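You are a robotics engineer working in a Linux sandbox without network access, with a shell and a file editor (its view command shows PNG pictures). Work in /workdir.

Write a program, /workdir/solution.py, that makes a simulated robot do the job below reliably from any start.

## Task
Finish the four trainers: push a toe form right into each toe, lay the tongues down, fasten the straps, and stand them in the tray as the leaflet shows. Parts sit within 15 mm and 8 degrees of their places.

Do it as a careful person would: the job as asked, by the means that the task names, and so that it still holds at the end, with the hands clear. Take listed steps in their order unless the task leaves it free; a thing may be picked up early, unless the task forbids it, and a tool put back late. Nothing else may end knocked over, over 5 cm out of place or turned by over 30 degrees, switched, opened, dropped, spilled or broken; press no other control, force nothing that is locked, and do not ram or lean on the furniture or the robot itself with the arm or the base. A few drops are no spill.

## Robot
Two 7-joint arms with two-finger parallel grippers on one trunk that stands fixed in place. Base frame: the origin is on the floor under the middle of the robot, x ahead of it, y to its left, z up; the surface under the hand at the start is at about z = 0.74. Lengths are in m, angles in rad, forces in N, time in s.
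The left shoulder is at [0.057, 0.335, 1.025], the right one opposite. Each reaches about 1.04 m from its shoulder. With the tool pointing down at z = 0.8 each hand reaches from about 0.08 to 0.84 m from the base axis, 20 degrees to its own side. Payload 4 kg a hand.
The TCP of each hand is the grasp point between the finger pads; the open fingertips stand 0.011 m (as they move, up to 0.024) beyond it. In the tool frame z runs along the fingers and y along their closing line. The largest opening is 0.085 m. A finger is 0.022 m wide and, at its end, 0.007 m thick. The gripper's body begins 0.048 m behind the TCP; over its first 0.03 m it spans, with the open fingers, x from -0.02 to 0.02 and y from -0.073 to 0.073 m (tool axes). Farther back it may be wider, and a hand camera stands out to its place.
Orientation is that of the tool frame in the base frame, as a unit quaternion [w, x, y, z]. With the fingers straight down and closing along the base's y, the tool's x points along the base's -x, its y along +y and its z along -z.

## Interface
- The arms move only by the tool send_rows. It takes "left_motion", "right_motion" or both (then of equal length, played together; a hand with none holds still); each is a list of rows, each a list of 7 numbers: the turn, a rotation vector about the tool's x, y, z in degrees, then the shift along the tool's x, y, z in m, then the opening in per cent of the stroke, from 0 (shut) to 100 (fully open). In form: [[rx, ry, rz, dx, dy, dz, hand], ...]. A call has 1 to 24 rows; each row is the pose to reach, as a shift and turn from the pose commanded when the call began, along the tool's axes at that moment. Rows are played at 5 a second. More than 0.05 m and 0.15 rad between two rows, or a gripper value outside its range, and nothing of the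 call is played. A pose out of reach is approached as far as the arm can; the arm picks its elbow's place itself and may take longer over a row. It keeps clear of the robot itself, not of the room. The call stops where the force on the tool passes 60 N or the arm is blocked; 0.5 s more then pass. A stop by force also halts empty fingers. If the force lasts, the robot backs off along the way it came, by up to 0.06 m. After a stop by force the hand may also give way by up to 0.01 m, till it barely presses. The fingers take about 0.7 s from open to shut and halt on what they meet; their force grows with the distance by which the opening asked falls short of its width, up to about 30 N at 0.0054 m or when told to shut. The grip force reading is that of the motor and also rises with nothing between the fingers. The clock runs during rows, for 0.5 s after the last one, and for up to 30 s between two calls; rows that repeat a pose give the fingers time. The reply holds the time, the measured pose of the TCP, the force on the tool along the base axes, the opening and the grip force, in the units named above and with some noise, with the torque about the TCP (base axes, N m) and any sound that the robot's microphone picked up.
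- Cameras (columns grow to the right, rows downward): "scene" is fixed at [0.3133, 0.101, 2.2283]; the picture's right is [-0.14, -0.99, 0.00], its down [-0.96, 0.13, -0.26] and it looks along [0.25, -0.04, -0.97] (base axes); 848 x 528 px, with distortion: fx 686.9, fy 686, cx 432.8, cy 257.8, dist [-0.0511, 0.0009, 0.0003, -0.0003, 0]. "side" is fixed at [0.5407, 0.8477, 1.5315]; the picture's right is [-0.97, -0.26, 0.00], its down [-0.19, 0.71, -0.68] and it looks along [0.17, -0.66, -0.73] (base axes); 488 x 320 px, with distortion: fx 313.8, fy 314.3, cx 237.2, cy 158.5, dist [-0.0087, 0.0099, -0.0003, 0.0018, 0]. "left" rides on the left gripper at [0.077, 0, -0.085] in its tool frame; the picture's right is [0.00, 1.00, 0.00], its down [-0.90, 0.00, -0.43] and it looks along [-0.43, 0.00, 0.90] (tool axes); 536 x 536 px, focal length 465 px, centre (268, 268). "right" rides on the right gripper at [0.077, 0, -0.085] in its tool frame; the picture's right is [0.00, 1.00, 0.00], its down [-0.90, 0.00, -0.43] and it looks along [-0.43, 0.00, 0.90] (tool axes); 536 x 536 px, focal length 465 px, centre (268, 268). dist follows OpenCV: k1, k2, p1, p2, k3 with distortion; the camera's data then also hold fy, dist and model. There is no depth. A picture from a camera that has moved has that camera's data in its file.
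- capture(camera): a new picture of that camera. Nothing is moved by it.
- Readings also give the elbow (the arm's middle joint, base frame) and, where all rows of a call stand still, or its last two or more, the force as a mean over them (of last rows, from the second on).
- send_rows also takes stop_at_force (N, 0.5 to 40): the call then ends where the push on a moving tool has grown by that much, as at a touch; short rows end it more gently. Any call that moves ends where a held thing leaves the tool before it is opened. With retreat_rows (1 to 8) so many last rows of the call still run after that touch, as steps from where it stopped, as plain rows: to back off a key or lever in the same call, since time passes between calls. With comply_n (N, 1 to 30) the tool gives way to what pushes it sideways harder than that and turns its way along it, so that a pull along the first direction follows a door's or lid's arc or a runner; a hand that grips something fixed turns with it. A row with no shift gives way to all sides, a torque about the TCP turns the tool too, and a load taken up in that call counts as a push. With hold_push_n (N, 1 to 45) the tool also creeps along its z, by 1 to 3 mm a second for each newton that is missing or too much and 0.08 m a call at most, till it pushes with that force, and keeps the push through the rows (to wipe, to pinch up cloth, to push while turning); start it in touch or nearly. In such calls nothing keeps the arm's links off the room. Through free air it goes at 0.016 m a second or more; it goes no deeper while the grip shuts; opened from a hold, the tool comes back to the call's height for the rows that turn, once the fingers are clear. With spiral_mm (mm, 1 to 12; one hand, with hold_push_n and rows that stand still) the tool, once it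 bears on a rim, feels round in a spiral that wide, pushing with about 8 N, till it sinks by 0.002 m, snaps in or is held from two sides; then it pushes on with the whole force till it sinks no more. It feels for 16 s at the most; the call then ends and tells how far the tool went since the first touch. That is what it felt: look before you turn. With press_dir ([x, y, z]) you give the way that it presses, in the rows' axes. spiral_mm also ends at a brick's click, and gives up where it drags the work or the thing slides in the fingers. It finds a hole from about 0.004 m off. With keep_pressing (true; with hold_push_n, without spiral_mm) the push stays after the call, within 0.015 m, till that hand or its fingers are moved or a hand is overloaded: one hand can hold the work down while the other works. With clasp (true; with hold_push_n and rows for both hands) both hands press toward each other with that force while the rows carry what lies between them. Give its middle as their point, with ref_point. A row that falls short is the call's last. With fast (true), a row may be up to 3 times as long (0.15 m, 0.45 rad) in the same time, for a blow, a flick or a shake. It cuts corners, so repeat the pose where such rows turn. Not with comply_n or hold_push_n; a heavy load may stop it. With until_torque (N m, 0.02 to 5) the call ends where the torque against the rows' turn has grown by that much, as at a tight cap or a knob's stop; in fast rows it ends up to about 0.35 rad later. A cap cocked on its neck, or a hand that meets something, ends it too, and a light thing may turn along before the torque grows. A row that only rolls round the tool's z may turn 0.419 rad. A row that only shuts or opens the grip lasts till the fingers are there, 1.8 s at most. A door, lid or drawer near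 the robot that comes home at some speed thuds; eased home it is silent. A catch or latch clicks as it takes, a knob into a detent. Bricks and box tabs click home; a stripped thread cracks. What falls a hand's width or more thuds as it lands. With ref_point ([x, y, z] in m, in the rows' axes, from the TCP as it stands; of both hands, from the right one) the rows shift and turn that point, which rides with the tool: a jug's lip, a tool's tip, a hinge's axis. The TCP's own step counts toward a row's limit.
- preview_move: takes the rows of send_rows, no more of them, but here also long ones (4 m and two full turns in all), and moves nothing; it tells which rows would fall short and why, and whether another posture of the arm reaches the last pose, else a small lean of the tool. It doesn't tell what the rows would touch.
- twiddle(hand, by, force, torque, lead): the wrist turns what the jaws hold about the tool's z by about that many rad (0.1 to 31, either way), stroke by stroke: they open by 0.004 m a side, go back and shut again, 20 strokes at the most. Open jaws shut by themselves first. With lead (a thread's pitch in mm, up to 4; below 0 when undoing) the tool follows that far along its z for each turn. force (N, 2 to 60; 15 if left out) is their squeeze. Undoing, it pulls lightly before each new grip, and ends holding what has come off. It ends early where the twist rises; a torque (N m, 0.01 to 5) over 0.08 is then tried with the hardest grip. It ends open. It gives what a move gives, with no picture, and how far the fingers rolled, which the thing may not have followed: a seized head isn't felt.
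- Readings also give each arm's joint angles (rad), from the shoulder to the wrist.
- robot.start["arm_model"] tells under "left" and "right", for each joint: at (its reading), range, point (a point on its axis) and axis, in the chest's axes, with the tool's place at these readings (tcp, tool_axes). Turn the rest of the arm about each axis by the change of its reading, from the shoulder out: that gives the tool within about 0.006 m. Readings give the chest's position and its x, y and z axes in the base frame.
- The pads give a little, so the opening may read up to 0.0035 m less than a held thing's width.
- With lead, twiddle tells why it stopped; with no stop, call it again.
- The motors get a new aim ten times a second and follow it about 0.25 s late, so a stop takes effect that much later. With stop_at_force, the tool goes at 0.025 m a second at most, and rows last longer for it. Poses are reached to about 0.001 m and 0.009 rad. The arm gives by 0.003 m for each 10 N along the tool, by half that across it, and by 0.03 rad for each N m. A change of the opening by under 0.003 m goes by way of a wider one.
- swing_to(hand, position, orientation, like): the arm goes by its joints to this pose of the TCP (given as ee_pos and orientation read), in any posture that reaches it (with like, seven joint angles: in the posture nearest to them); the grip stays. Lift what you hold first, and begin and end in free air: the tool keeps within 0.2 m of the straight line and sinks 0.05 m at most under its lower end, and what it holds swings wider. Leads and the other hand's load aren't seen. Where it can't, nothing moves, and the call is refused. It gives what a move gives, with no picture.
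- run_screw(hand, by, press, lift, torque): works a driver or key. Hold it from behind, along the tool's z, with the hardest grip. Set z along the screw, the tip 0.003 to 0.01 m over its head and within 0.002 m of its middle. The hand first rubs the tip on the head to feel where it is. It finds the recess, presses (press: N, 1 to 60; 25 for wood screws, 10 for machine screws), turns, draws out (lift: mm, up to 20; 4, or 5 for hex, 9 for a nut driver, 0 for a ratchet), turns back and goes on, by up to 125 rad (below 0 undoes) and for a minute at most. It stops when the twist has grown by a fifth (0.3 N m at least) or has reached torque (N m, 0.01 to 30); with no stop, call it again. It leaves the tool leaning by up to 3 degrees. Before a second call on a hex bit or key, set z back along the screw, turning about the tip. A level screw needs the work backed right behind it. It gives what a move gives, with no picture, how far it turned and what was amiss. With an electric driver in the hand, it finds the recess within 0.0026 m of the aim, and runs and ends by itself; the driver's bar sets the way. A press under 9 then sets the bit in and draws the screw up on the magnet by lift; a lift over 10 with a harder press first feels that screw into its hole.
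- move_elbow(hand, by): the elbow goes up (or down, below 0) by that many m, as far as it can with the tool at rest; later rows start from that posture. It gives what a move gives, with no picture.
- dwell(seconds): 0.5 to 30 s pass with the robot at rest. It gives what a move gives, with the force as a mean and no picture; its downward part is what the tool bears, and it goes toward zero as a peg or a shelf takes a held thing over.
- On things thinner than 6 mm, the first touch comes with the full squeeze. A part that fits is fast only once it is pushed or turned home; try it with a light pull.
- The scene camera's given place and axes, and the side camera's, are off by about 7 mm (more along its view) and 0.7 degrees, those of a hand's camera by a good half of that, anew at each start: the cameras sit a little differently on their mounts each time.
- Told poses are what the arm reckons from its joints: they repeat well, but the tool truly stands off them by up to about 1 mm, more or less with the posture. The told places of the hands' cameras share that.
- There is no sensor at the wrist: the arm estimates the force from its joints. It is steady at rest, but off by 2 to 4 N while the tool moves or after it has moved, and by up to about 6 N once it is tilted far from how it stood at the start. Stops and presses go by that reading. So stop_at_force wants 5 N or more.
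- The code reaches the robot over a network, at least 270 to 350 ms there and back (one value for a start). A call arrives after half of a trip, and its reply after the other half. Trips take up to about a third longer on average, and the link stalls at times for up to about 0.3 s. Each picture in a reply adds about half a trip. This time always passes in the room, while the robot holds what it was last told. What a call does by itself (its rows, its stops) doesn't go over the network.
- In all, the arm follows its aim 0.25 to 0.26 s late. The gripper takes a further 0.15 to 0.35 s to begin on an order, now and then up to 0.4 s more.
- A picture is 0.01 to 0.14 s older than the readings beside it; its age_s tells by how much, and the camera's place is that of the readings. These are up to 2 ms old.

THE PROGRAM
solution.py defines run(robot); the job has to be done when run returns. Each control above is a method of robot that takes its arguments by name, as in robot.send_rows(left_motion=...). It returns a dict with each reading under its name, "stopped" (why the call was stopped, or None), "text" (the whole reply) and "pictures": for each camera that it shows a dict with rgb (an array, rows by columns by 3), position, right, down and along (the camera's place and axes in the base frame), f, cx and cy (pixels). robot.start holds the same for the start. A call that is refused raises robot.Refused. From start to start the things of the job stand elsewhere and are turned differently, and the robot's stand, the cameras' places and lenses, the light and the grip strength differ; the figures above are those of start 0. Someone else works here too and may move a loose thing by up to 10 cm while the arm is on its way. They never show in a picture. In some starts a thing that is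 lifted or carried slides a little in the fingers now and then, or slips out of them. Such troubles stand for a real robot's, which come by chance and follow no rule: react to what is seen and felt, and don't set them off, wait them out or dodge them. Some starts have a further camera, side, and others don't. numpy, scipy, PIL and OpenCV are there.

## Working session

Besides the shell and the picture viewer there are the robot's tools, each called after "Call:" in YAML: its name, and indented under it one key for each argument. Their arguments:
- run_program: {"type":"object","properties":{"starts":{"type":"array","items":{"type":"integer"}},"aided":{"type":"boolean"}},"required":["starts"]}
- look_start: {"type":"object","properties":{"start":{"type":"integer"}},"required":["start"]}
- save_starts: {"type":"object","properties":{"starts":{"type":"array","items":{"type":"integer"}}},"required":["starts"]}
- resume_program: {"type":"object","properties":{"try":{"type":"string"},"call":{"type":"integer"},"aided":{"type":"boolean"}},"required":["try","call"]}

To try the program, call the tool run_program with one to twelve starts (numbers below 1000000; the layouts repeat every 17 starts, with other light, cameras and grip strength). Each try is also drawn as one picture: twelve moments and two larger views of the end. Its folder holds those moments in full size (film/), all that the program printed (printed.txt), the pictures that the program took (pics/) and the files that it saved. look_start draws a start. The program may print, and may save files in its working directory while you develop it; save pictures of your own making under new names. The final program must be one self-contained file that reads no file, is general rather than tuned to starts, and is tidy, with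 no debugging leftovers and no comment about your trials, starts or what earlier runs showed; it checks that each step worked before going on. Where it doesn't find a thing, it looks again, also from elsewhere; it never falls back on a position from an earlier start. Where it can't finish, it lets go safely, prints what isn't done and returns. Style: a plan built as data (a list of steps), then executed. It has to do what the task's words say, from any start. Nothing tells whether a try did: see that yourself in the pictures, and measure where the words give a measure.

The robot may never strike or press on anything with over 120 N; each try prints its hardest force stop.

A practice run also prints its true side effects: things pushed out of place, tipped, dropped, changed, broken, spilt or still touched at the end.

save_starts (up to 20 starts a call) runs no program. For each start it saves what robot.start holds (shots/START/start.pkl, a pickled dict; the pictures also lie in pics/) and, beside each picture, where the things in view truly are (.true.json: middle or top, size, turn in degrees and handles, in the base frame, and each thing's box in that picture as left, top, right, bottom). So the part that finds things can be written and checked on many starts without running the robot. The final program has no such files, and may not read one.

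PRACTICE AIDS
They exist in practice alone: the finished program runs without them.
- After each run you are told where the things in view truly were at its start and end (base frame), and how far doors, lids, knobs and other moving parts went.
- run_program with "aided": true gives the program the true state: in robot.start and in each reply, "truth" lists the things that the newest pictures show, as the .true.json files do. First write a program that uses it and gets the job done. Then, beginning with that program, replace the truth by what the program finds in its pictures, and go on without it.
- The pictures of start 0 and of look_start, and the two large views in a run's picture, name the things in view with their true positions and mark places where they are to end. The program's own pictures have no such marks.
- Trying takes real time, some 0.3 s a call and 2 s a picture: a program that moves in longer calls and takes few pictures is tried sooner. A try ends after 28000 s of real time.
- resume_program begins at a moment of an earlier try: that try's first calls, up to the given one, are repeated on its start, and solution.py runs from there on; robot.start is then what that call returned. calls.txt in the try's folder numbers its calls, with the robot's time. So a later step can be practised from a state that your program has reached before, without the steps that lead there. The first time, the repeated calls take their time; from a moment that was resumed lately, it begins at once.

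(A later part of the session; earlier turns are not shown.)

```bash
cd /workdir && cat src/8_*.py src/9_*.py
```

```text
# ---------------------------------------------------------------------------------- the work

def require(chosen, what):
    if not chosen:
        raise Setback(f"found no way to {what}")
    return chosen


class Worker:
    def __init__(self, robot):
        self.hands = [Hand(robot, side) for side in HANDS]
        self.tries, self.seats = Counter(), {}
        self.bench = Bench()
        self.bench.table = Table(0.0, *(hand.arm.shoulder[1] * 1.4 for hand in self.hands[::-1]))

    # Getting about

    def rise(self, hand):
        goal = self.bench.planner().raised(hand, hand.asked_pose, Leg([], hand.gap, load=hand.load))
        rise = goal[2, 3] - hand.pose[2, 3]
        if rise > 0.01:
            hand.must_move([over(hand, hand.asked_pose, rise), goal], 0.02)

    def travel(self, hand, goal, posture):
        planner = self.bench.planner()
        self.rise(hand)
        if planner.swing_is_clear(hand, posture) and hand.swing(goal, posture):
            return
        resting = planner.posture_for(hand, hand.rest, [])[1]
        if not (planner.swing_is_clear(hand, resting) and hand.swing(hand.rest, resting)):
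            hand.must_move([pose(hand.rest[:3, 3], hand.asked_pose[:3, :3])])
            hand.swing(hand.rest, resting)
        if not (planner.swing_is_clear(hand, posture) and hand.swing(goal, posture)):
            hand.must_move([goal])

    def retire(self, hand):
        if math.dist(hand.pose[:3, 3], hand.rest[:3, 3]) > 0.02:
            self.travel(hand, hand.rest, self.bench.planner().posture_for(hand, hand.rest, [])[1])

    def begin(self, chosen, what):
        """Take the hand to the start of a motion, with the other hand out of its way."""
        hand = require(chosen, what).hand
        for other in self.hands:
            if other is not hand:
                self.retire(other)
        if not hand.load:
            self.rise(hand)
            hand.set_gap(chosen.legs[0].gap)
        if hand.load and (way := self.bench.planner().low_way(chosen)):
            hand.must_move(way)
        else:
            self.travel(hand, chosen.entry, chosen.posture)
        return hand, [leg.goals for leg in chosen.legs]

    def best(self, family, thing, *details, hands=None):
        return self.bench.planner(thing).best(
            option for hand in hands or self.hands for option in family(hand, thing, *details))

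    # Looking

    def face(self, spot, height, hands=None, yaws=None):
        holding = [hand for hand in self.hands if hand.load]
        options = [replace(option, cost=option.cost + 2 * abs(spot[1] - hand.pose[1, 3]))
                   for hand in hands or holding or self.hands
                   for option in looks(hand, np.asarray(spot), height, self.bench.table, yaws)]
        return self.begin(self.bench.planner().best(options), "look there")[0]

    def survey_views(self, thorough):
        """(hand, spot, yaws); views that are turned against each other tie down a camera's mount."""
        for hand in self.hands:
            y = hand.arm.shoulder[1]
            views = [(0.76, 0.1, None), (0.78, y + 0.1, None), (0.72, y, None),
                     (0.70, 1.3 * y + 0.06, [math.copysign(60, y)]),
                     (0.72, 0.5 * y + 0.04, [math.copysign(30, -y)])]
            if thorough:
                views = [(0.95, y - 0.1, None), (0.95, y + 0.25, None), (0.65, y + 0.3, None),
                         (0.62, y - 0.1, None)]
            yield from ((hand, (*spot, TABLE_Z), yaws) for *spot, yaws in views)

    def survey(self):
        """Calibrate the hand cameras and find the table and everything on it."""
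        shots = []
        for thorough in (False, True):
            for hand, spot, yaws in self.survey_views(thorough):
                with suppress(Setback):
                    shots.append((hand, self.face(spot, 0.55, [hand], yaws).capture()))
            for hand in self.hands:
                hand.mount = calibrate_mount([shot for by, shot in shots if by is hand])
            if self.bench.discover([Picture(shot, by.mount, FULL_GAP) for by, shot in shots]):
                break
        if not self.bench.tray:
            raise Setback("the tray was not found")
        self.read_label()

    def read_label(self):
        """Turn the tray's frame round if the wall that faces the robot bears no label."""
        tray = self.bench.tray
        for distance in (0.30, 0.25, 0.35):
            hand = self.begin(self.bench.planner().best(
                option for hand in self.hands for option in label_looks(hand, tray, distance)),
                "read the tray's label")[0]
            contrast = label_contrast(hand.picture(), tray)
            if contrast and not 1.12 < contrast < 1.35:
                break
        if not contrast:
            raise Setback("the tray's wall could not be seen")
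        if contrast < 1.22:
            tray.pose = tray.pose @ level(0, 0, 180)

    def show(self, spot, height):
        hand = self.face(spot, height)
        picture = hand.picture()
        return picture, self.bench.track(picture, hand.held())

    def search(self, thing):
        """Look for a thing round where it was, then over the whole table."""
        spots = {spot for thorough in (False, True)
                 for _, spot, yaws in self.survey_views(thorough) if not yaws}
        spots = sorted(spots, key=lambda spot: math.dist(spot, thing.pose[:3, 3]))
        if not any(thing in self.show(spot, 0.52)[1] for spot in [thing.pose[:3, 3], *spots]):
            self.bench.missing.discard(thing)
            if thing in self.bench.forms:
                self.bench.forms.remove(thing)
            raise Setback(f"the {thing} is nowhere to be seen")

    def look_at(self, thing):
        """A picture from right over a thing, with all poses brought up to date."""
        x, z, height = {Form: (0, 20, 0.34), Shoe: (-30, 55, 0.39), Tray: (0, 15, 0.55)}[type(thing)]
        for _ in range(3):
            for lost in list(self.bench.missing):
                if lost in self.bench.missing:
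                    self.search(lost)
            before = thing.pose
            picture, seen = self.show(carry(before, mm(x, 0, z)), height)
            if thing not in seen:
                self.bench.missing.add(thing)
            elif apart(before, thing.pose)[0] < 0.03:
                return picture
        raise Setback(f"lost sight of the {thing}")

    def inspect(self, shoe):
        """See how far the work on a shoe has come; a laid tongue hides the form."""
        picture = self.look_at(shoe)
        shoe.tongue_down, shoe.strapped = closures(picture, shoe)
        if shoe.seat and not shoe.tongue_down:
            shoe.seat = form_seat(picture, shoe)

    def glance(self, hand, thing):
        """Make sure from close by that a thing is still where the hand is heading for it."""
        picture = hand.picture()
        mask = picture.besides(self.bench.loose(thing) + hand.held())
        if picture.in_view(thing, mask) > 0.15:
            best = fit(thing, [(picture, mask)], 0.004, 0.001)[0]
            if picture.score(thing, mask) <= max(0.72 * best, 0):
                raise Setback(f"the {thing} is not where it was")

    # Holding things

    def let_go(self, hand, opening):
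        """Open the fingers; returns the thing, now believed to stand right below."""
        (thing,), hand.load = hand.held(), None
        hand.set_gap(max(hand.gap + 0.01, opening))
        floor = TRAY_FLOOR if self.bench.tray.holds(thing.pose[:3, 3]) else 0
        resting = level(*thing.pose[:2, 3], heading(thing.pose), TABLE_Z + floor)
        if isinstance(thing, Form):
            self.bench.forms.append(thing)
        else:
            thing = next(shoe for shoe in self.bench.shoes if str(shoe) == str(thing))
        thing.pose = resting
        return thing

    def recover(self):
        """After a setback: put down gently what the hands still hold and bring them up."""
        for hand in self.hands:
            if hand.load:
                hand.move([hand.asked_pose] * 3)
            if isinstance(hand.load, Form) and hand.feels_something():
                with suppress(Setback):
                    planner = self.bench.planner()
                    self.set_form_down(planner.best(
                        set_downs(hand, hand.load, hand.gap, self.tray_spots(planner, hand))))
            if hand.load:
                if hand.feels_something():
                    drop = hand.held()[0].cloud()[:, 2].min() - TABLE_Z
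                    hand.move([shifted(hand.asked_pose, z=-drop)], 0.005, touch=6)
                self.bench.missing.add(self.let_go(hand, 0))
            with suppress(Setback):
                self.rise(hand)

    # Toe forms

    def pick_form(self, form, chosen):
        hand, (hover, down, lift, *_) = self.begin(chosen, "pick up a toe form")
        hand.must_move(hover)
        self.glance(hand, form)
        if not hand.move(down, 0.005, touch=8) and hand.pose[2, 3] > down[-1][2, 3] + 0.004:
            raise Setback("the fingers came down on something")
        hand.take(form, chosen.purpose)
        self.bench.forms.remove(form)
        hand.feel_hold()
        hand.must_move(lift, 0.012)
        hand.feel_hold()

    def set_form_down(self, chosen):
        hand, (hover, down, away, leave) = self.begin(chosen, "set the toe form down")
        hand.must_move(hover)
        hand.feel_hold()
        hand.move(down, 0.005, touch=6)
        self.let_go(hand, chosen.legs[2].gap)
        hand.must_move(away[1:], 0.012)
        hand.must_move(leave)

    def tray_spots(self, planner, user):
        """Free places in the tray for a form; cheap where the user can take it from behind."""
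        spots = []
        for bay, x, yaw in itertools.product(range(4), (-0.05, 0, 0.05), range(0, 360, 15)):
            form = Form(self.bench.tray.bay(bay) @ level(x, 0, yaw))
            if planner.room_for(form.cloud()) > 0.006:
                pick = planner.best(picks(user, form, LEAD_GRIPS[:1]))
                spots.append((pick.cost if pick else 7 + 10 * (form.pose[0, 3] - 0.6), form.pose))
        return spots

    def stage_form(self, form, user):
        """Move a form into the tray, turned for a better grip. False if it cannot be gripped."""
        planner = self.bench.planner(form)
        spots = self.tray_spots(planner, user)
        options = (option for hand in self.hands for option in picks(hand, form, CARRY_GRIPS))
        pairs = [(pick, planner.best(set_downs(pick.hand, pick.legs[-1].load, WAIST, spots)))
                 for pick in itertools.islice(planner.ranked(options), 12)]
        pairs = [(pick, down) for pick, down in pairs if down]
        if not pairs:
            return False
        pick, down = min(pairs, key=lambda pair: 2 * pair[0].cost + pair[1].cost)
        self.pick_form(form, pick)
        self.set_form_down(down)
        return True

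    def plan_nudge(self, form):
        """The push that leaves a form best to grip, even if it should fall a little short."""
        planner = self.bench.planner(form)
        hand = min(self.hands, key=lambda hand: math.dist(hand.arm.shoulder, form.pose[:3, 3]))

        def stretch(frame):
            return min(math.dist(hand.arm.shoulder, wrist)
                       for wrist in carry(frame, mm((200, 0, 250), (-200, 0, 250))))

        def prospect(frame):
            pick = planner.best(picks(hand, Form(frame), CARRY_GRIPS))
            return min(pick.cost, 8) if pick else 10

        options = []
        for spot, trail in sorted(slides(form), key=lambda slide: stretch(slide[1][-1])):
            swept = np.vstack([carry(frame, Form.surface * 0.9) for frame in trail[1:]])
            if (len(options) < 12 and planner.room_for(swept) > 0.001 and self.bench.table.bears(swept)
                    and (push := planner.best(nudges(hand, spot, trail)))):
                cost = 30 * stretch(trail[-1]) + 0.7 * prospect(trail[-1]) + 0.4 * prospect(trail[-3])
                options.append(replace(push, cost=0.5 * push.cost + cost))
        return min(options, key=lambda option: option.cost, default=None)

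    def nudge_form(self, form, chosen):
        hand, (hover, down, push, away, leave) = self.begin(chosen, "get at a toe form")
        hand.must_move(hover)
        self.glance(hand, form)
        hand.must_move(down, 0.005, touch=8)
        if hand.move(push, 0.005, touch=8):
            form.pose = chosen.purpose
            hand.must_move(away, 0.012)
            hand.must_move(leave)

    def fetch_form(self, hand, grips):
        """Get a form into the hand with one of the grips, turning or moving it first if need be."""
        def effort(form):
            planner = self.bench.planner(form)
            if planner.best(picks(hand, form, grips)):
                return self.tries[form] - 6
            if self.bench.tray.holds(form.pose[:3, 3]):
                return self.tries[form] - 4
            pick = planner.best(picks(hand, form, CARRY_GRIPS))
            other_side = abs(form.pose[1, 3] - hand.arm.shoulder[1]) > 0.35
            return self.tries[form] + (pick.cost / 4 if pick else 2) + 5 * other_side

        for _ in range(10):
            if not self.bench.forms:
                self.bench.forms.append(Form(self.bench.tray.pose))
                self.bench.missing.update(self.bench.forms)
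            form = min(self.bench.forms, key=effort)
            self.tries[form] += 1
            self.look_at(form)
            pick = self.best(picks, form, grips, hands=[hand])
            if pick:
                return self.pick_form(form, pick)
            if not self.stage_form(form, hand):
                nudge = self.plan_nudge(form)
                if nudge:
                    self.nudge_form(form, nudge)
        raise Setback("got no toe form into the hand")

    def put_form_in(self, shoe):
        hand = require(self.best(insertions, shoe, NOMINAL_HOLD), f"reach into the {shoe}").hand
        self.fetch_form(hand, [grip for grip in LEAD_GRIPS if self.best(
            insertions, shoe, Form(inverse(grip.tool)), hands=[hand])])
        shoe.seat = Seat()
        planned, chosen = hand.load.pose, self.best(insertions, shoe, hand.load, hands=[hand])
        _, (hover, lodge, *_) = self.begin(chosen, f"reach into the {shoe}")
        hand.must_move(hover[:1])
        self.glance(hand, shoe)
        hand.must_move(hover[1:], 0.012)
        hand.feel_hold()
        lodge = lodge @ planned @ inverse(hand.load.pose)
        if not hand.move(lodge, 0.005, touch=8) and hand.pose[2, 3] > lodge[0][2, 3] + 0.008:
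            hand.move(hover[::-1], 0.008)
            raise Setback(f"the form did not go into the {shoe}")
        hand.load = None
        self.work_fork(hand, chosen.legs[2:5])

    def work_fork(self, hand, legs):
        for leg, touch in zip(legs, (None, 12, None)):
            hand.set_gap(leg.gap)
            hand.move(leg.goals, 0.005 if touch else 0.008, touch)
        self.rise(hand)

    def ease_form(self, shoe):
        chosen = self.best(form_easings, shoe)
        hand = self.begin(chosen, f"reach into the {shoe}")[0]
        self.glance(hand, shoe)
        self.work_fork(hand, chosen.legs)

    # Work on a shoe

    def stroke(self, shoe, family, force, *details):
        chosen = self.best(family, shoe, *details)
        hand, (lead, stroke, away, _) = self.begin(chosen, f"work on the {shoe}")
        hand.must_move(lead)
        self.glance(hand, shoe)
        hand.move(stroke, 0.005, touch=force)
        if math.dist(hand.pose[:3, 3], stroke[-1][:3, 3]) < 0.015:
            hand.set_gap(chosen.legs[2].gap)
            hand.set_gap(chosen.legs[1].gap)
            hand.must_move(away, 0.02)
        self.rise(hand)

    def fill(self, shoe):
        """Bring the form one stage on, by another means if the last one gained nothing."""
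        self.make_room(shoe)
        seat, before = shoe.seat, self.seats.get(shoe)
        stalled = seat and before and seat.standing == before.standing and (
            seat.shortfall >= before.shortfall - 4)
        self.seats[shoe], self.tries[shoe] = seat, self.tries[shoe] + 1 if stalled else 0
        if not seat:
            return self.put_form_in(shoe)
        push = partial(self.stroke, shoe, form_pushes, 12, seat)
        press = partial(self.stroke, shoe, form_presses, 9, seat)
        edge = partial(self.stroke, shoe, heel_strokes, 9)
        if seat.standing:
            means = [partial(self.ease_form, shoe), push]
        elif seat.shortfall > 55 or seat.shortfall > 46 and abs(seat.skew) > 7:
            means = [edge, edge, push]
        elif seat.shortfall > 46:
            means = [push, edge]
        else:
            means = [press, push] if 4.5 < seat.shortfall < 15 else [push, press]
        return means[self.tries[shoe] % len(means)]()

    def lay_tongue(self, shoe):
        self.make_room(shoe)
        self.stroke(shoe, tongue_strokes, 7)
        shoe.tongue_down = True

    def fasten_strap(self, shoe):
        self.make_room(shoe)
        self.stroke(shoe, strap_strokes, 9)
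        shoe.strapped = True

    # Moving shoes

    def move_shoe(self, shoe, chosen):
        hand, (hover, down, lift, way, lower, away, leave) = self.begin(chosen, f"move the {shoe}")
        grip = chosen.purpose[0]
        hand.must_move(hover)
        self.glance(hand, shoe)
        hand.must_move(down, 0.005, touch=12)
        hand.take(shoe, grip)
        for goals, step in ((lift, 0.012), (way + lower[:1], 0.015)):
            hand.feel_hold()
            hand.must_move(goals, step)
        hand.feel_hold()
        hand.move([shifted(lower[-1], z=-0.002)], 0.005, touch=7)
        self.let_go(hand, grip.opening)
        hand.must_move(away[1:], 0.012)
        hand.must_move(leave)

    def work_cost(self, planner, shoe):
        """The cost of the work that is left to do on a shoe where it stands."""
        families = [] if shoe.seat else [partial(insertions, load=NOMINAL_HOLD)]
        families += [] if shoe.filled else [heel_strokes, form_pushes, form_presses]
        families += [] if shoe.tongue_down else [tongue_strokes]
        families += [] if shoe.strapped else [
            lambda hand, at: strap_strokes(hand, replace(at, tongue_down=True))]
        families += [lambda hand, at: shoe_moves(hand, replace(at, tongue_down=True, strapped=True),
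                                                 at.pose, SHOE_GRIPS, [0.04])]
        worst = 0
        for family in families:
            chosen = planner.best(option for hand in self.hands for option in family(hand, shoe))
            if not chosen:
                return math.inf
            worst = max(worst, chosen.cost)
        return worst

    def make_room(self, shoe):
        """Slide a shoe to a place nearby if the work cannot be done where it stands."""
        planner = self.bench.planner(shoe)
        if math.isfinite(self.work_cost(planner, shoe)):
            return
        yaw = heading(shoe.pose)
        changes = sorted((math.hypot(x, y, straighten * yaw) / 40, x, y, straighten)
                         for x in range(-120, 61, 20) for y in range(-90, 91, 15)
                         for straighten in (0, 0.5, 1))
        moves = []
        for cost, x, y, straighten in changes:
            there = replace(shoe, pose=level(*(shoe.pose[:2, 3] + mm(x, y)), yaw * (1 - straighten),
                                             TABLE_Z))
            if planner.room_for(there.cloud()) < 0.006 or not self.bench.table.bears(there.cloud()):
                continue
            cost += self.work_cost(planner, there)
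            if math.isfinite(cost):
                move = (self.best(shoe_moves, shoe, there.pose, SHOE_GRIPS, (0.008, 0.04))
                        or self.best(shoe_moves, shoe, there.pose, COLLAR_GRIPS, (0,)))
                moves += [(cost + move.cost, move)] if move else []
            if len(moves) == 15:
                break
        self.move_shoe(shoe, min(moves, key=lambda entry: entry[0], default=(0, None))[1])
        self.look_at(shoe)

    def bay_of(self, shoe):
        return self.bench.tray.bay(BAY_ORDER.index((shoe.colour, shoe.side)))

    def stands_in_bay(self, shoe):
        distance, angle = apart(shoe.pose, self.bay_of(shoe))
        return distance < 0.008 and angle < 4

    def plan_carry(self, shoe):
        """The move into the shoe's bay, or into another bay from which that one can be reached."""
        planner, goal = self.bench.planner(shoe), self.bay_of(shoe)

        def move(start, end):
            return planner.best(option for hand in self.hands for option in shoe_moves(
                hand, replace(shoe, pose=start), end, SHOE_GRIPS, (0.04, 0.125)))

        direct = move(shoe.pose, goal)
        if direct:
            return direct
        stops = [self.bench.tray.bay(bay) @ level(0, 0, yaw) for bay in range(4) for yaw in (0, 180)]
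        relays = [(first.cost + second.cost, first) for stop in stops
                  if planner.room_for(replace(shoe, pose=shifted(stop, z=0.03)).cloud()) > 0
                  and (first := move(shoe.pose, stop)) and (second := move(stop, goal))]
        return min(relays, key=lambda entry: entry[0], default=(0, None))[1]

    def put_in_tray(self, shoe):
        self.look_at(self.bench.tray)
        self.move_shoe(shoe, self.plan_carry(shoe))


# ---------------------------------------------------------------------------------- the plan

@dataclass
class Step:
    words: str
    shoe: Shoe
    act: object
    is_done: object


def make_plan(worker):
    """The task's steps in its order, each for all the shoes, and a last look at every shoe."""
    shoes = sorted(worker.bench.shoes, key=lambda shoe: -shoe.pose[1, 3])

    def stretch(shoe):
        hand = min(worker.hands, key=lambda hand: math.dist(hand.arm.shoulder, shoe.pose[:3, 3]))
        return math.dist(hand.arm.shoulder, worker.bay_of(shoe)[:3, 3])

    stages = [("toe form in the {}", shoes, worker.fill, lambda shoe: shoe.filled),
              ("tongue of the {} down", shoes, worker.lay_tongue, lambda shoe: shoe.tongue_down),
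              ("strap of the {} fastened", shoes, worker.fasten_strap, lambda shoe: shoe.strapped),
              ("{} in its bay", sorted(shoes, key=stretch, reverse=True), worker.put_in_tray,
               worker.stands_in_bay)]
    work = [Step(words.format(shoe), shoe, act, is_done)
            for words, order, act, is_done in stages for shoe in order]
    last_checks = [step for shoe in shoes for step in work[len(shoes):] if step.shoe is shoe]
    return work + last_checks


def carry_out(worker, step, rounds=12):
    """Look, act and look again till the step is seen to be done."""
    for left in range(rounds, -1, -1):
        try:
            worker.inspect(step.shoe)
            if step.is_done(step.shoe):
                return True
            if left:
                step.act(step.shoe)
        except Setback as setback:
            print(f"{step.words}: {setback}")
            worker.recover()
    return False


def run(robot):
    worker = Worker(robot)
    try:
        worker.survey()
        given_up = set()
        for step in make_plan(worker):
            if step.shoe not in given_up and not carry_out(worker, step):
                given_up.add(step.shoe)
                print(f"not done: {step.words}, and what comes after it for that trainer")
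    except Setback as setback:
        print(f"not done: the whole job, since {setback}")
    for hand in worker.hands:
        with suppress(Setback):
            worker.retire(hand)
```

```bash
cd /workdir && cat src/3_*.py
```

```text
# ------------------------------------------------------------------------------------ vision

CAMERA_MOUNT = pose((0.077, 0, -0.085), turn("y", -25.5) @ turn("z", 90))
TABLE_TINT = np.float32([0.62, 1.0, 0.78])

# For each kind of patch in a thing's outline: how well each class of pixel speaks for it.
PATCHES = {
    "around": {},
    "leather": {"white": 1, "grey": 0.2, "blue": 0.5, "green": 0.5, "table": -1, "dark": -1},
    "blue": {"blue": 2, "table": -1, "dark": -1},
    "green": {"green": 2, "table": -0.5, "dark": -1},
    "lining": {"white": 0.5, "grey": 0.5, "table": -0.5, "dark": -0.3},
    "black": {"dark": 1, "white": -1, "grey": -1, "table": -1, "blue": -1, "green": -1},
    "gloss": {"dark": 1, "white": -1, "grey": 0.3, "table": -0.5, "blue": -1, "green": -1},
    "sticker": {"white": 2, "grey": 1, "dark": -2},
    "tongue": {"white": 0.8, "grey": 0.4, "blue": 0.8, "green": 0.8, "table": -0.5},
    "strap": {"white": 0.5, "grey": 0.1, "table": -0.5, "dark": -0.5},
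    "plain": {"white": 1, "grey": 1, "table": -1, "dark": -1},
}
PATCH_CODES = {name: code for code, name in enumerate(PATCHES, 1)}


@lru_cache(maxsize=None)
def shoe_patches(colour, side, tongue_down, strapped):
    rear, front = strap_edges(side, strapped)
    parts = [("leather", np.vstack([ring(SOLE, 3), ring(SOLE, 27), ring(UPPER, 45)]), "hull"),
             ("leather", np.vstack([ring(UPPER, 45), ring(COLLAR)]), "hull"),
             (colour, ring(TOE_MESH), "outline"),
             ("lining", ring(OPENING), "outline"),
             ("black", ring(INSOLE, 24), "lining"),
             ("sticker", disc(-60, 24, 10), "black"),
             ("tongue", tongue_outline(tongue_down), "hull")]
    parts += [("strap", np.vstack([rear[i:i + 2], front[i:i + 2]]), "hull")
              for i in range(len(rear) - 1)]
    toe_inward = level(0, 0, 1.15 * side)
    return [(kind, carry(toe_inward, points), manner) for kind, points, manner in parts]


def patches(thing):
    """How a thing looks: (kind, points, how it is drawn or what it shows through), in order."""
    if isinstance(thing, Shoe):
        return shoe_patches(thing.colour, thing.side, thing.tongue_down, thing.strapped)
    if isinstance(thing, Form):
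        shell = np.vstack(FORM_ARCHES)
        return [("around", shell * (1.2, 1.35, 1), "hull"), ("black", shell, "hull"),
                ("gloss", shell * (0.8, 0.55, 0.6) + mm(-4, 0, 12), "hull"),
                ("sticker", disc(-31, 37.5, 8), "outline")]
    if isinstance(thing, Tray):
        body = np.vstack([rectangle(*TRAY_HALF, TRAY_HEIGHT), rectangle(*(TRAY_HALF - 0.003), 0)])
        return [("around", body * (1.1, 1.06, 1), "hull"), ("plain", body, "hull")]
    return [("plain", np.vstack(thing.edges), "hull")]


def classify(rgb):
    """Soft classes of the pixels; the table's own green serves to even out light and cast."""
    image = cv2.GaussianBlur(rgb.astype(np.float32), (0, 0), 1.0) + 8
    red, green, blue = np.log(image).transpose(2, 0, 1)
    cloth = (2 * green - red - blue > 0.55) & (green - blue > 0.15) & (image[..., 1] > 70)
    unclipped = ramp(image.min(2), 250, 228)
    reference = np.median(image[cloth], 0) if cloth.mean() > 0.01 else 150 * TABLE_TINT
    image *= TABLE_TINT / reference
    red, green, blue = np.log(image).transpose(2, 0, 1)
    over_red, over_blue = green - red, green - blue
    cloth = (cloth & (image[..., 1] > 0.6) & (over_blue > 0.17)).astype(np.float32)
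    light = ((cv2.blur(cloth * image[..., 1], (201, 201)) + 0.02)
             / (cv2.blur(cloth, (201, 201)) + 0.02))
    bright = image[..., 1] / light
    speckle = cv2.getStructuringElement(cv2.MORPH_ELLIPSE, (7, 7))
    dark = ramp(cv2.morphologyEx(bright, cv2.MORPH_OPEN, speckle), 0.62, 0.44)
    tinted = ramp(over_red, 0.17, 0.33) * (1 - dark) * unclipped
    table = tinted * ramp(over_blue - 0.25 * over_red, -0.02, 0.05)
    mesh = ramp(over_blue, -0.10, -0.20) * (1 - dark - tinted) * unclipped
    plain = 1 - dark - tinted - mesh
    white = plain * ramp(bright, 1.0, 1.35)
    return {"dark": dark, "table": table, "green": tinted - table, "blue": mesh,
            "white": white, "grey": plain - white,
            "dyed": ramp(np.abs(np.maximum(green, blue) - red), 0.2, 0.35) * unclipped}, bright


def tool_of(shot):
    told = pose(shot["position"], np.column_stack([shot[k] for k in ("right", "down", "along")]))
    return told @ inverse(CAMERA_MOUNT)


def sight_pads(shots):
    """Points on the edges of the open pads (tool frame) and the directions in which they show."""
    tip, half = finger_reach(FULL_GAP), FULL_GAP / 2
    edges = [((-0.007, half, tip), (0.007, half, tip), -1),
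             ((-0.011, half, tip - 0.005), (-0.011, half, tip - 0.028), -1),
             ((0.011, half + 0.0013, tip - 0.005), (0.011, half + 0.0013, tip - 0.022), 1)]
    spots = np.vstack([np.linspace(a, b, 16) * (1, s, 1) for a, b, _ in edges for s in (1, -1)])
    brighter = np.repeat([way * s for _, _, way in edges for s in (1, -1)], 16)
    greys = [np.log(shot["rgb"].astype(np.float32).mean(2) + 8) for shot in shots]
    focus, centre = shots[0]["f"], np.array([shots[0]["cx"], shots[0]["cy"]]) - 0.5

    def directions(changes):
        seen = carry(inverse(CAMERA_MOUNT), spots) - changes[:, None, :3]
        roll = changes[:, None, 3:] / 0.06 * (1, -1)
        return (seen[..., :2] + roll * seen[..., 1::-1]) / seen[..., 2:]

    best = np.zeros(4)
    for step, count, rolls, blur in ((0.0012, 15, 0, 3), (0.0004, 4, 4, 1.5), (0.0001, 4, 4, 1)):
        slope = np.median([np.gradient(cv2.GaussianBlur(grey, (0, 0), blur), axis=1) * blur
                           for grey in greys], 0)
        span = range(-count, count + 1)
        grid = best + step * np.array(list(itertools.product(span, span, span,
                                                             range(-rolls, rolls + 1))))
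        slopes = cv2.remap(slope, np.float32(directions(grid) * focus + centre), None,
                           cv2.INTER_LINEAR)
        best = grid[np.tanh(4 * brighter * slopes).mean(1).argmax()]
    return spots, directions(best[None])[0]


def matched_rays(shots):
    """For each pair of pictures: both tool poses and the rays to the features that they share."""
    sift, matcher = cv2.SIFT_create(contrastThreshold=0.02), cv2.BFMatcher()
    marked = []
    for shot in shots:
        marks, traits = sift.detectAndCompute(cv2.cvtColor(shot["rgb"], cv2.COLOR_RGB2GRAY), None)
        if len(marks) > 10:
            plane = (np.array([m.pt for m in marks]) + 0.25 - (shot["cx"], shot["cy"])) / shot["f"]
            marked.append((tool_of(shot), np.column_stack([plane, np.ones(len(marks))]), traits))
    pairs = []
    for (tool_a, rays_a, traits_a), (tool_b, rays_b, traits_b) in itertools.combinations(marked, 2):
        sure = [(first.queryIdx, first.trainIdx)
                for first, second in matcher.knnMatch(traits_a, traits_b, k=2)
                if first.distance < 0.7 * second.distance]
        if len(sure) > 10 and math.dist(tool_a[:3, 3], tool_b[:3, 3]) > 0.05:
            in_a, in_b = np.array(sure).T
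            pairs.append((tool_a, tool_b, rays_a[in_a], rays_b[in_b]))
    return pairs


def calibrate_mount(shots):
    """The camera's true pose on the hand: the pads show where they are and shared rays meet."""
    spots, shown = sight_pads(shots)
    pairs, focus = matched_rays(shots), shots[0]["f"]

    def mount(change):
        return CAMERA_MOUNT @ pose(change[:3], Rotation.from_rotvec(change[3:]).as_matrix())

    def misfit(change):
        seen = carry(inverse(mount(change)), spots)
        errors = [focus * (seen[:, :2] / seen[:, 2:] - shown).ravel(), change[3:] / 0.02]
        for tool_a, tool_b, rays_a, rays_b in pairs:
            link = inverse(tool_a @ mount(change)) @ tool_b @ mount(change)
            normals = np.cross(link[:3, 3], rays_b @ link[:3, :3].T)
            errors.append(focus * (normals * rays_a).sum(1) / np.linalg.norm(normals, axis=1))
        return np.concatenate(errors)

    change = np.zeros(6)
    for tolerance in (8.0, 2.0, 0.6):
        change = least_squares(misfit, change, loss="cauchy", f_scale=tolerance, x_scale=0.005).x
    return mount(change)


class Picture:
    """A hand camera's picture, with the parts that the hand itself hides masked."""

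    def __init__(self, shot, mount, gap):
        self.tool = tool_of(shot)
        self.camera = self.tool @ mount
        self.focus, self.centre = shot["f"], np.array([shot["cx"], shot["cy"]]) - 0.5
        self.classes, self.bright = classify(shot["rgb"])
        self.size = self.bright.shape
        hidden = np.zeros(self.size, np.uint8)
        for box, side in itertools.product(corners(hand_boxes(gap)[:4]), (1, -1)):
            self.fill(hidden, carry(self.tool, box * (1, side, 1)), 1)
        self.free = cv2.dilate(hidden, np.ones((13, 13))) == 0
        self.evidence = np.stack([np.zeros(self.size, np.float32)] + [
            sum((weight * self.classes[name] for name, weight in weights.items()),
                np.zeros(self.size, np.float32)) for weights in PATCHES.values()])

    def project(self, points):
        seen = carry(inverse(self.camera), points)
        return seen[..., :2] / np.maximum(seen[..., 2:], 0.02) * self.focus + self.centre

    def ground(self, pixel, height):
        """Where a pixel's ray is at that height over the table."""
        ray = self.camera[:3, :3] @ np.r_[(pixel - self.centre) / self.focus, 1]
        return self.camera[:3, 3] + ray * (TABLE_Z + height - self.camera[2, 3]) / min(ray[2], -0.05)

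    def sample(self, image, points):
        """The image at a grid of points, and which of them are in plain view."""
        u, v = np.float32(self.project(points)).transpose(2, 0, 1)
        return (cv2.remap(image, u, v, cv2.INTER_LINEAR),
                cv2.remap(np.float32(self.free), u, v, cv2.INTER_LINEAR) > 0.99)

    def fill(self, canvas, points, code, hull=True):
        outline = np.int32(np.round(self.project(points) * 16))
        cv2.fillPoly(canvas, [cv2.convexHull(outline) if hull else outline], code, shift=4)

    def draw(self, thing):
        canvas = np.zeros(self.size, np.uint8)
        for kind, points, manner in patches(thing):
            points = carry(thing.pose, points)
            if manner in PATCH_CODES:
                layer = np.zeros_like(canvas)
                self.fill(layer, points, PATCH_CODES[manner])
                canvas[(layer == canvas) & (layer > 0)] = PATCH_CODES[kind]
            else:
                self.fill(canvas, points, PATCH_CODES[kind], manner == "hull")
        return canvas

    def besides(self, things):
        """Mask of what is hidden neither by the hand nor by these things."""
        covered = np.zeros(self.size, np.uint8)
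        for thing in things:
            covered |= self.draw(thing) > PATCH_CODES["around"]
        return self.free & (cv2.dilate(covered, np.ones((5, 5))) == 0)

    def score(self, thing, mask):
        canvas = (self.draw(thing) * mask).ravel()
        pixels = np.flatnonzero(canvas)
        return float(self.evidence.reshape(len(self.evidence), -1)[canvas[pixels], pixels].sum())

    def share(self, canvas, kind, *names):
        """The part of a drawn patch that is of the named classes; None where it is not in view."""
        patch = canvas == PATCH_CODES[kind]
        if patch.sum() < 40:
            return None
        return float(sum(self.classes[name][patch].mean() for name in names))

    def in_view(self, thing, mask):
        u, v = np.float32(self.project(thing.cloud()[None, ::5])).transpose(2, 0, 1)
        return float(cv2.remap(np.float32(mask), u, v, cv2.INTER_NEAREST).mean())

    def blobs(self, image, mask, height, least_area):
        """Middles of the blobs of a class that cover at least that area, largest first."""
        solid = cv2.morphologyEx(np.uint8((image > 0.5) & mask), cv2.MORPH_OPEN, np.ones((7, 7)))
        _, _, stats, middles = cv2.connectedComponentsWithStats(solid)
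        found = []
        for pixels, middle in zip(stats[1:, cv2.CC_STAT_AREA], middles[1:]):
            place = self.ground(middle, height)
            area = pixels * (carry(inverse(self.camera), place)[2] / self.focus) ** 2
            if area > least_area:
                found.append((area, place))
        return [place for _, place in sorted(found, key=lambda entry: -entry[0])]


def likeness(thing, picture, mask):
    """From 0 to 1: how well the least convincing visible patch of a thing matches."""
    if isinstance(thing, Shoe):
        tests = [(thing.colour, thing.colour), ("black", "dark"),
                 ("leather", "white", "grey", thing.colour)]
    elif isinstance(thing, Form):
        tests = [("black", "dark"), ("around", "table", "grey", "white")]
    else:
        tests = [("plain", "white", "grey"), ("around", "table", "dark")]
    canvas = picture.draw(thing) * mask
    shares = [picture.share(canvas, *test) for test in tests]
    return min((share for share in shares if share is not None), default=0.0)


def slide_on_table(x, y, swing):
    return level(x, y, math.degrees(swing))


def fit(thing, views, first=0.008, last=0.0004, change=slide_on_table):
    """Move a copy of a thing till it best explains the views (picture, mask); with its score."""
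    lever = 0.6 * np.abs(thing.surface).max()
    moves = [np.array(move) * sign for sign in (1, -1)
             for move in ((1, 0, 0), (0, 1, 0), (0, 0, 1), (0, 0.7, 0.7), (0, 0.7, -0.7))]

    def score(candidate):
        return sum(picture.score(candidate, mask) for picture, mask in views)

    best, step = score(thing), first
    for _ in range(60):
        before = best
        for x, y, swing in np.array(moves) * step:
            candidate = replace(thing, pose=thing.pose @ change(x, y, swing / lever))
            value = score(candidate)
            if value > best:
                best, thing = value, candidate
        if best == before:
            step /= 2
            if step < last:
                break
    return best, thing


def best_fit(guesses, views, keep=2, first=0.008):
    guesses = sorted(guesses, key=lambda guess: -sum(p.score(guess, mask) for p, mask in views))
    rough = [fit(guess, views, first, 0.002) for guess in guesses[:keep]]
    return fit(max(rough, key=lambda entry: entry[0])[1], views, 0.001)[1]


def poses_around(place, offset, turns, z=TABLE_Z):
    """Poses of every heading that put a thing's point (offset, 0) at a place."""
    return [level(*place[:2], yaw, z) @ pose((-offset, 0, 0)) for yaw in turns]


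def find_shoes(picture, kinds, others=()):
    """Upright shoes in a picture, each a copy of that one of the kinds which it resembles most."""
    found = []
    for colour in sorted({kind.colour for kind in kinds}):
        for toe in picture.blobs(picture.classes[colour], picture.besides(others), 0.052, 0.0008):
            mask = picture.besides([*others, *found])
            guesses = [replace(kind, pose=frame) for kind in kinds if kind.colour == colour
                       for frame in poses_around(toe, 0.081, range(0, 360, 12))]
            shoe = best_fit(guesses, [(picture, mask)], keep=3)
            if picture.in_view(shoe, mask) > 0.55 and likeness(shoe, picture, mask) > 0.6:
                found.append(shoe)
    return found


def find_forms(picture, tray, others=()):
    found = []
    for middle in picture.blobs(picture.classes["dark"], picture.besides(others), 0.02, 0.0014):
        floor = TABLE_Z + (TRAY_FLOOR if tray and tray.holds(middle) else 0)
        for _ in range(2):
            mask = picture.besides([*others, *found])
            guesses = [Form(frame) for frame in poses_around(middle, 0, range(0, 360, 20), floor)]
            form = best_fit(guesses, [(picture, mask)], keep=3, first=0.016)
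            form = best_fit([form, Form(form.pose @ level(0, 0, 180))], [(picture, mask)])
            if picture.in_view(form, mask) < 0.6 or likeness(form, picture, mask) < 0.72:
                break
            found.append(form)
    return found


def plain_blobs(views, height, least_area):
    return [middle for picture, mask in views for middle in picture.blobs(
        picture.classes["grey"] + picture.classes["white"], mask, height, least_area)]


def find_tray(pictures, others):
    views = [(picture, picture.besides(others)) for picture in pictures]
    guesses = [Tray(frame) for middle in plain_blobs(views, TRAY_HEIGHT, 0.02)
               for frame in poses_around(middle, 0, range(-90, 90, 15))]
    guesses = [guess for guess in guesses if any(p.in_view(guess, p.free) > 0.6 for p in pictures)]
    if guesses:
        tray = best_fit(guesses, views, keep=3, first=0.032)
        if any(picture.in_view(tray, picture.free) > 0.6 and likeness(tray, picture, mask) > 0.75
               for picture, mask in views):
            return tray
    return None


def find_leaflet(pictures, table, others):
    views = [(picture, picture.besides(others)) for picture in pictures]
    guesses = [Leaflet(frame) for middle in plain_blobs(views, 0.055, 0.015)
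               if table.right < middle[1] < table.left and middle[0] > table.front
               for frame in poses_around(middle, 0.04, (-15, 0, 15))]
    return best_fit(guesses, views, first=0.032) if guesses else None


@dataclass
class Table:
    front: float
    right: float
    left: float

    def bears(self, points):
        x, y = points[:, 0], points[:, 1]
        return x.min() > self.front + 0.01 and y.min() > self.right and y.max() < self.left


def find_table(pictures):
    """The table's edges: where its green ends, seen from above, with a drop in brightness."""
    step = 0.002
    xs, ys = np.arange(0.3, 1.05, step), np.arange(-1.0, 1.0, step)
    grid = np.stack(np.meshgrid(xs, ys, TABLE_Z, indexing="ij"), -1)[:, :, 0]
    layers = [picture.sample(picture.classes["table"] * np.minimum(picture.bright, 1) ** 2, grid)
              for picture in pictures]
    cloth = np.max([values * seen for values, seen in layers], 0)

    def span(profile, places):
        inside = np.flatnonzero(profile > 0.65)
        if not len(inside):
            raise Setback("the table is not in view")
        return places[inside[0]], places[inside[-1]]

    return Table(span(np.percentile(cloth, 92, axis=1), xs)[0],
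                 *span(np.percentile(cloth, 85, axis=0), ys))


def label_contrast(picture, tray):
    """How much brighter the middle of the tray's heel wall is than the rest; None if unseen."""
    ys, zs = np.arange(-0.09, 0.091, 0.003), np.arange(0.003, 0.018, 0.001)
    wall = np.stack(np.meshgrid(0.002 - TRAY_HALF[0], ys, zs, indexing="ij"), -1)[0]
    values, seen = picture.sample(picture.bright, carry(tray.pose, wall))
    if seen.mean() < 0.95:
        return None
    columns = values.mean(1)
    return float(np.median(columns[np.abs(ys) < 0.04]) / np.median(columns[np.abs(ys) > 0.052]))


def lattice(xs, ys, z):
    return np.stack(np.meshgrid(xs, ys, z, indexing="ij"), -1)[:, :, 0] / 1000


def form_seat(picture, shoe):
    """How the form sits in a shoe, told by its sticker; None if only the plain insole shows."""
    def brightness(points):
        return picture.sample(picture.bright, carry(shoe.pose, points))[0]

    def find_disc(places, radius):
        places = places.reshape(-1, 3)
        inside, outside = (ramp(brightness(places[:, None] + disc(0, 0, size)), 0.35, 0.6)
                           for size in (0.8 * radius, 1.3 * radius))
        contrasts = inside.mean(1) - outside[:, 2:-1].mean(1)
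        return places[contrasts.argmax()], contrasts.max()

    sticker, contrast = find_disc(lattice(range(-52, 25), range(-16, 17), 61.5), 8)
    if contrast > 0.55:
        along = brightness(sticker + lattice(range(-9, 10), range(-5, 6), 0)).max(1)
        foreshortened = sticker[0] < 0.008 and (along > 0.6 * along.max()).sum() < 10
        return Seat(standing=True) if foreshortened else Seat(19 - 1000 * sticker[0], 1000 * sticker[1])
    front = brightness(lattice(range(-30, 12), range(-9, 10), 50))
    if np.std(front - cv2.GaussianBlur(front, (0, 0), 4)) < 0.025:
        return None
    insole_label = find_disc(lattice(range(-67, -53), range(-6, 7), 24), 9.8)[1]
    return Seat(standing=insole_label > 0.8)


def closures(picture, shoe):
    """Whether a shoe's tongue lies down and its strap runs across it, as seen from above."""
    def dyed(*lines):
        points = carry(shoe.pose, skin(*lines, spacing=0.002))
        return picture.sample(picture.classes["dyed"], points[None])[0].mean()

    tongue = dyed(*(mm((x, -15, z), (x, 15, z)) for x, z in ((-13, 93), (-23, 99))))
    uncovered = dyed(*(mm(*((x, shoe.side * y, z) for y, z in STRAP_SHUT[2:6])) for x in (-3, 7)))
    return bool(tongue > 0.4), bool(tongue > 0.4 and uncovered < 0.1)
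```

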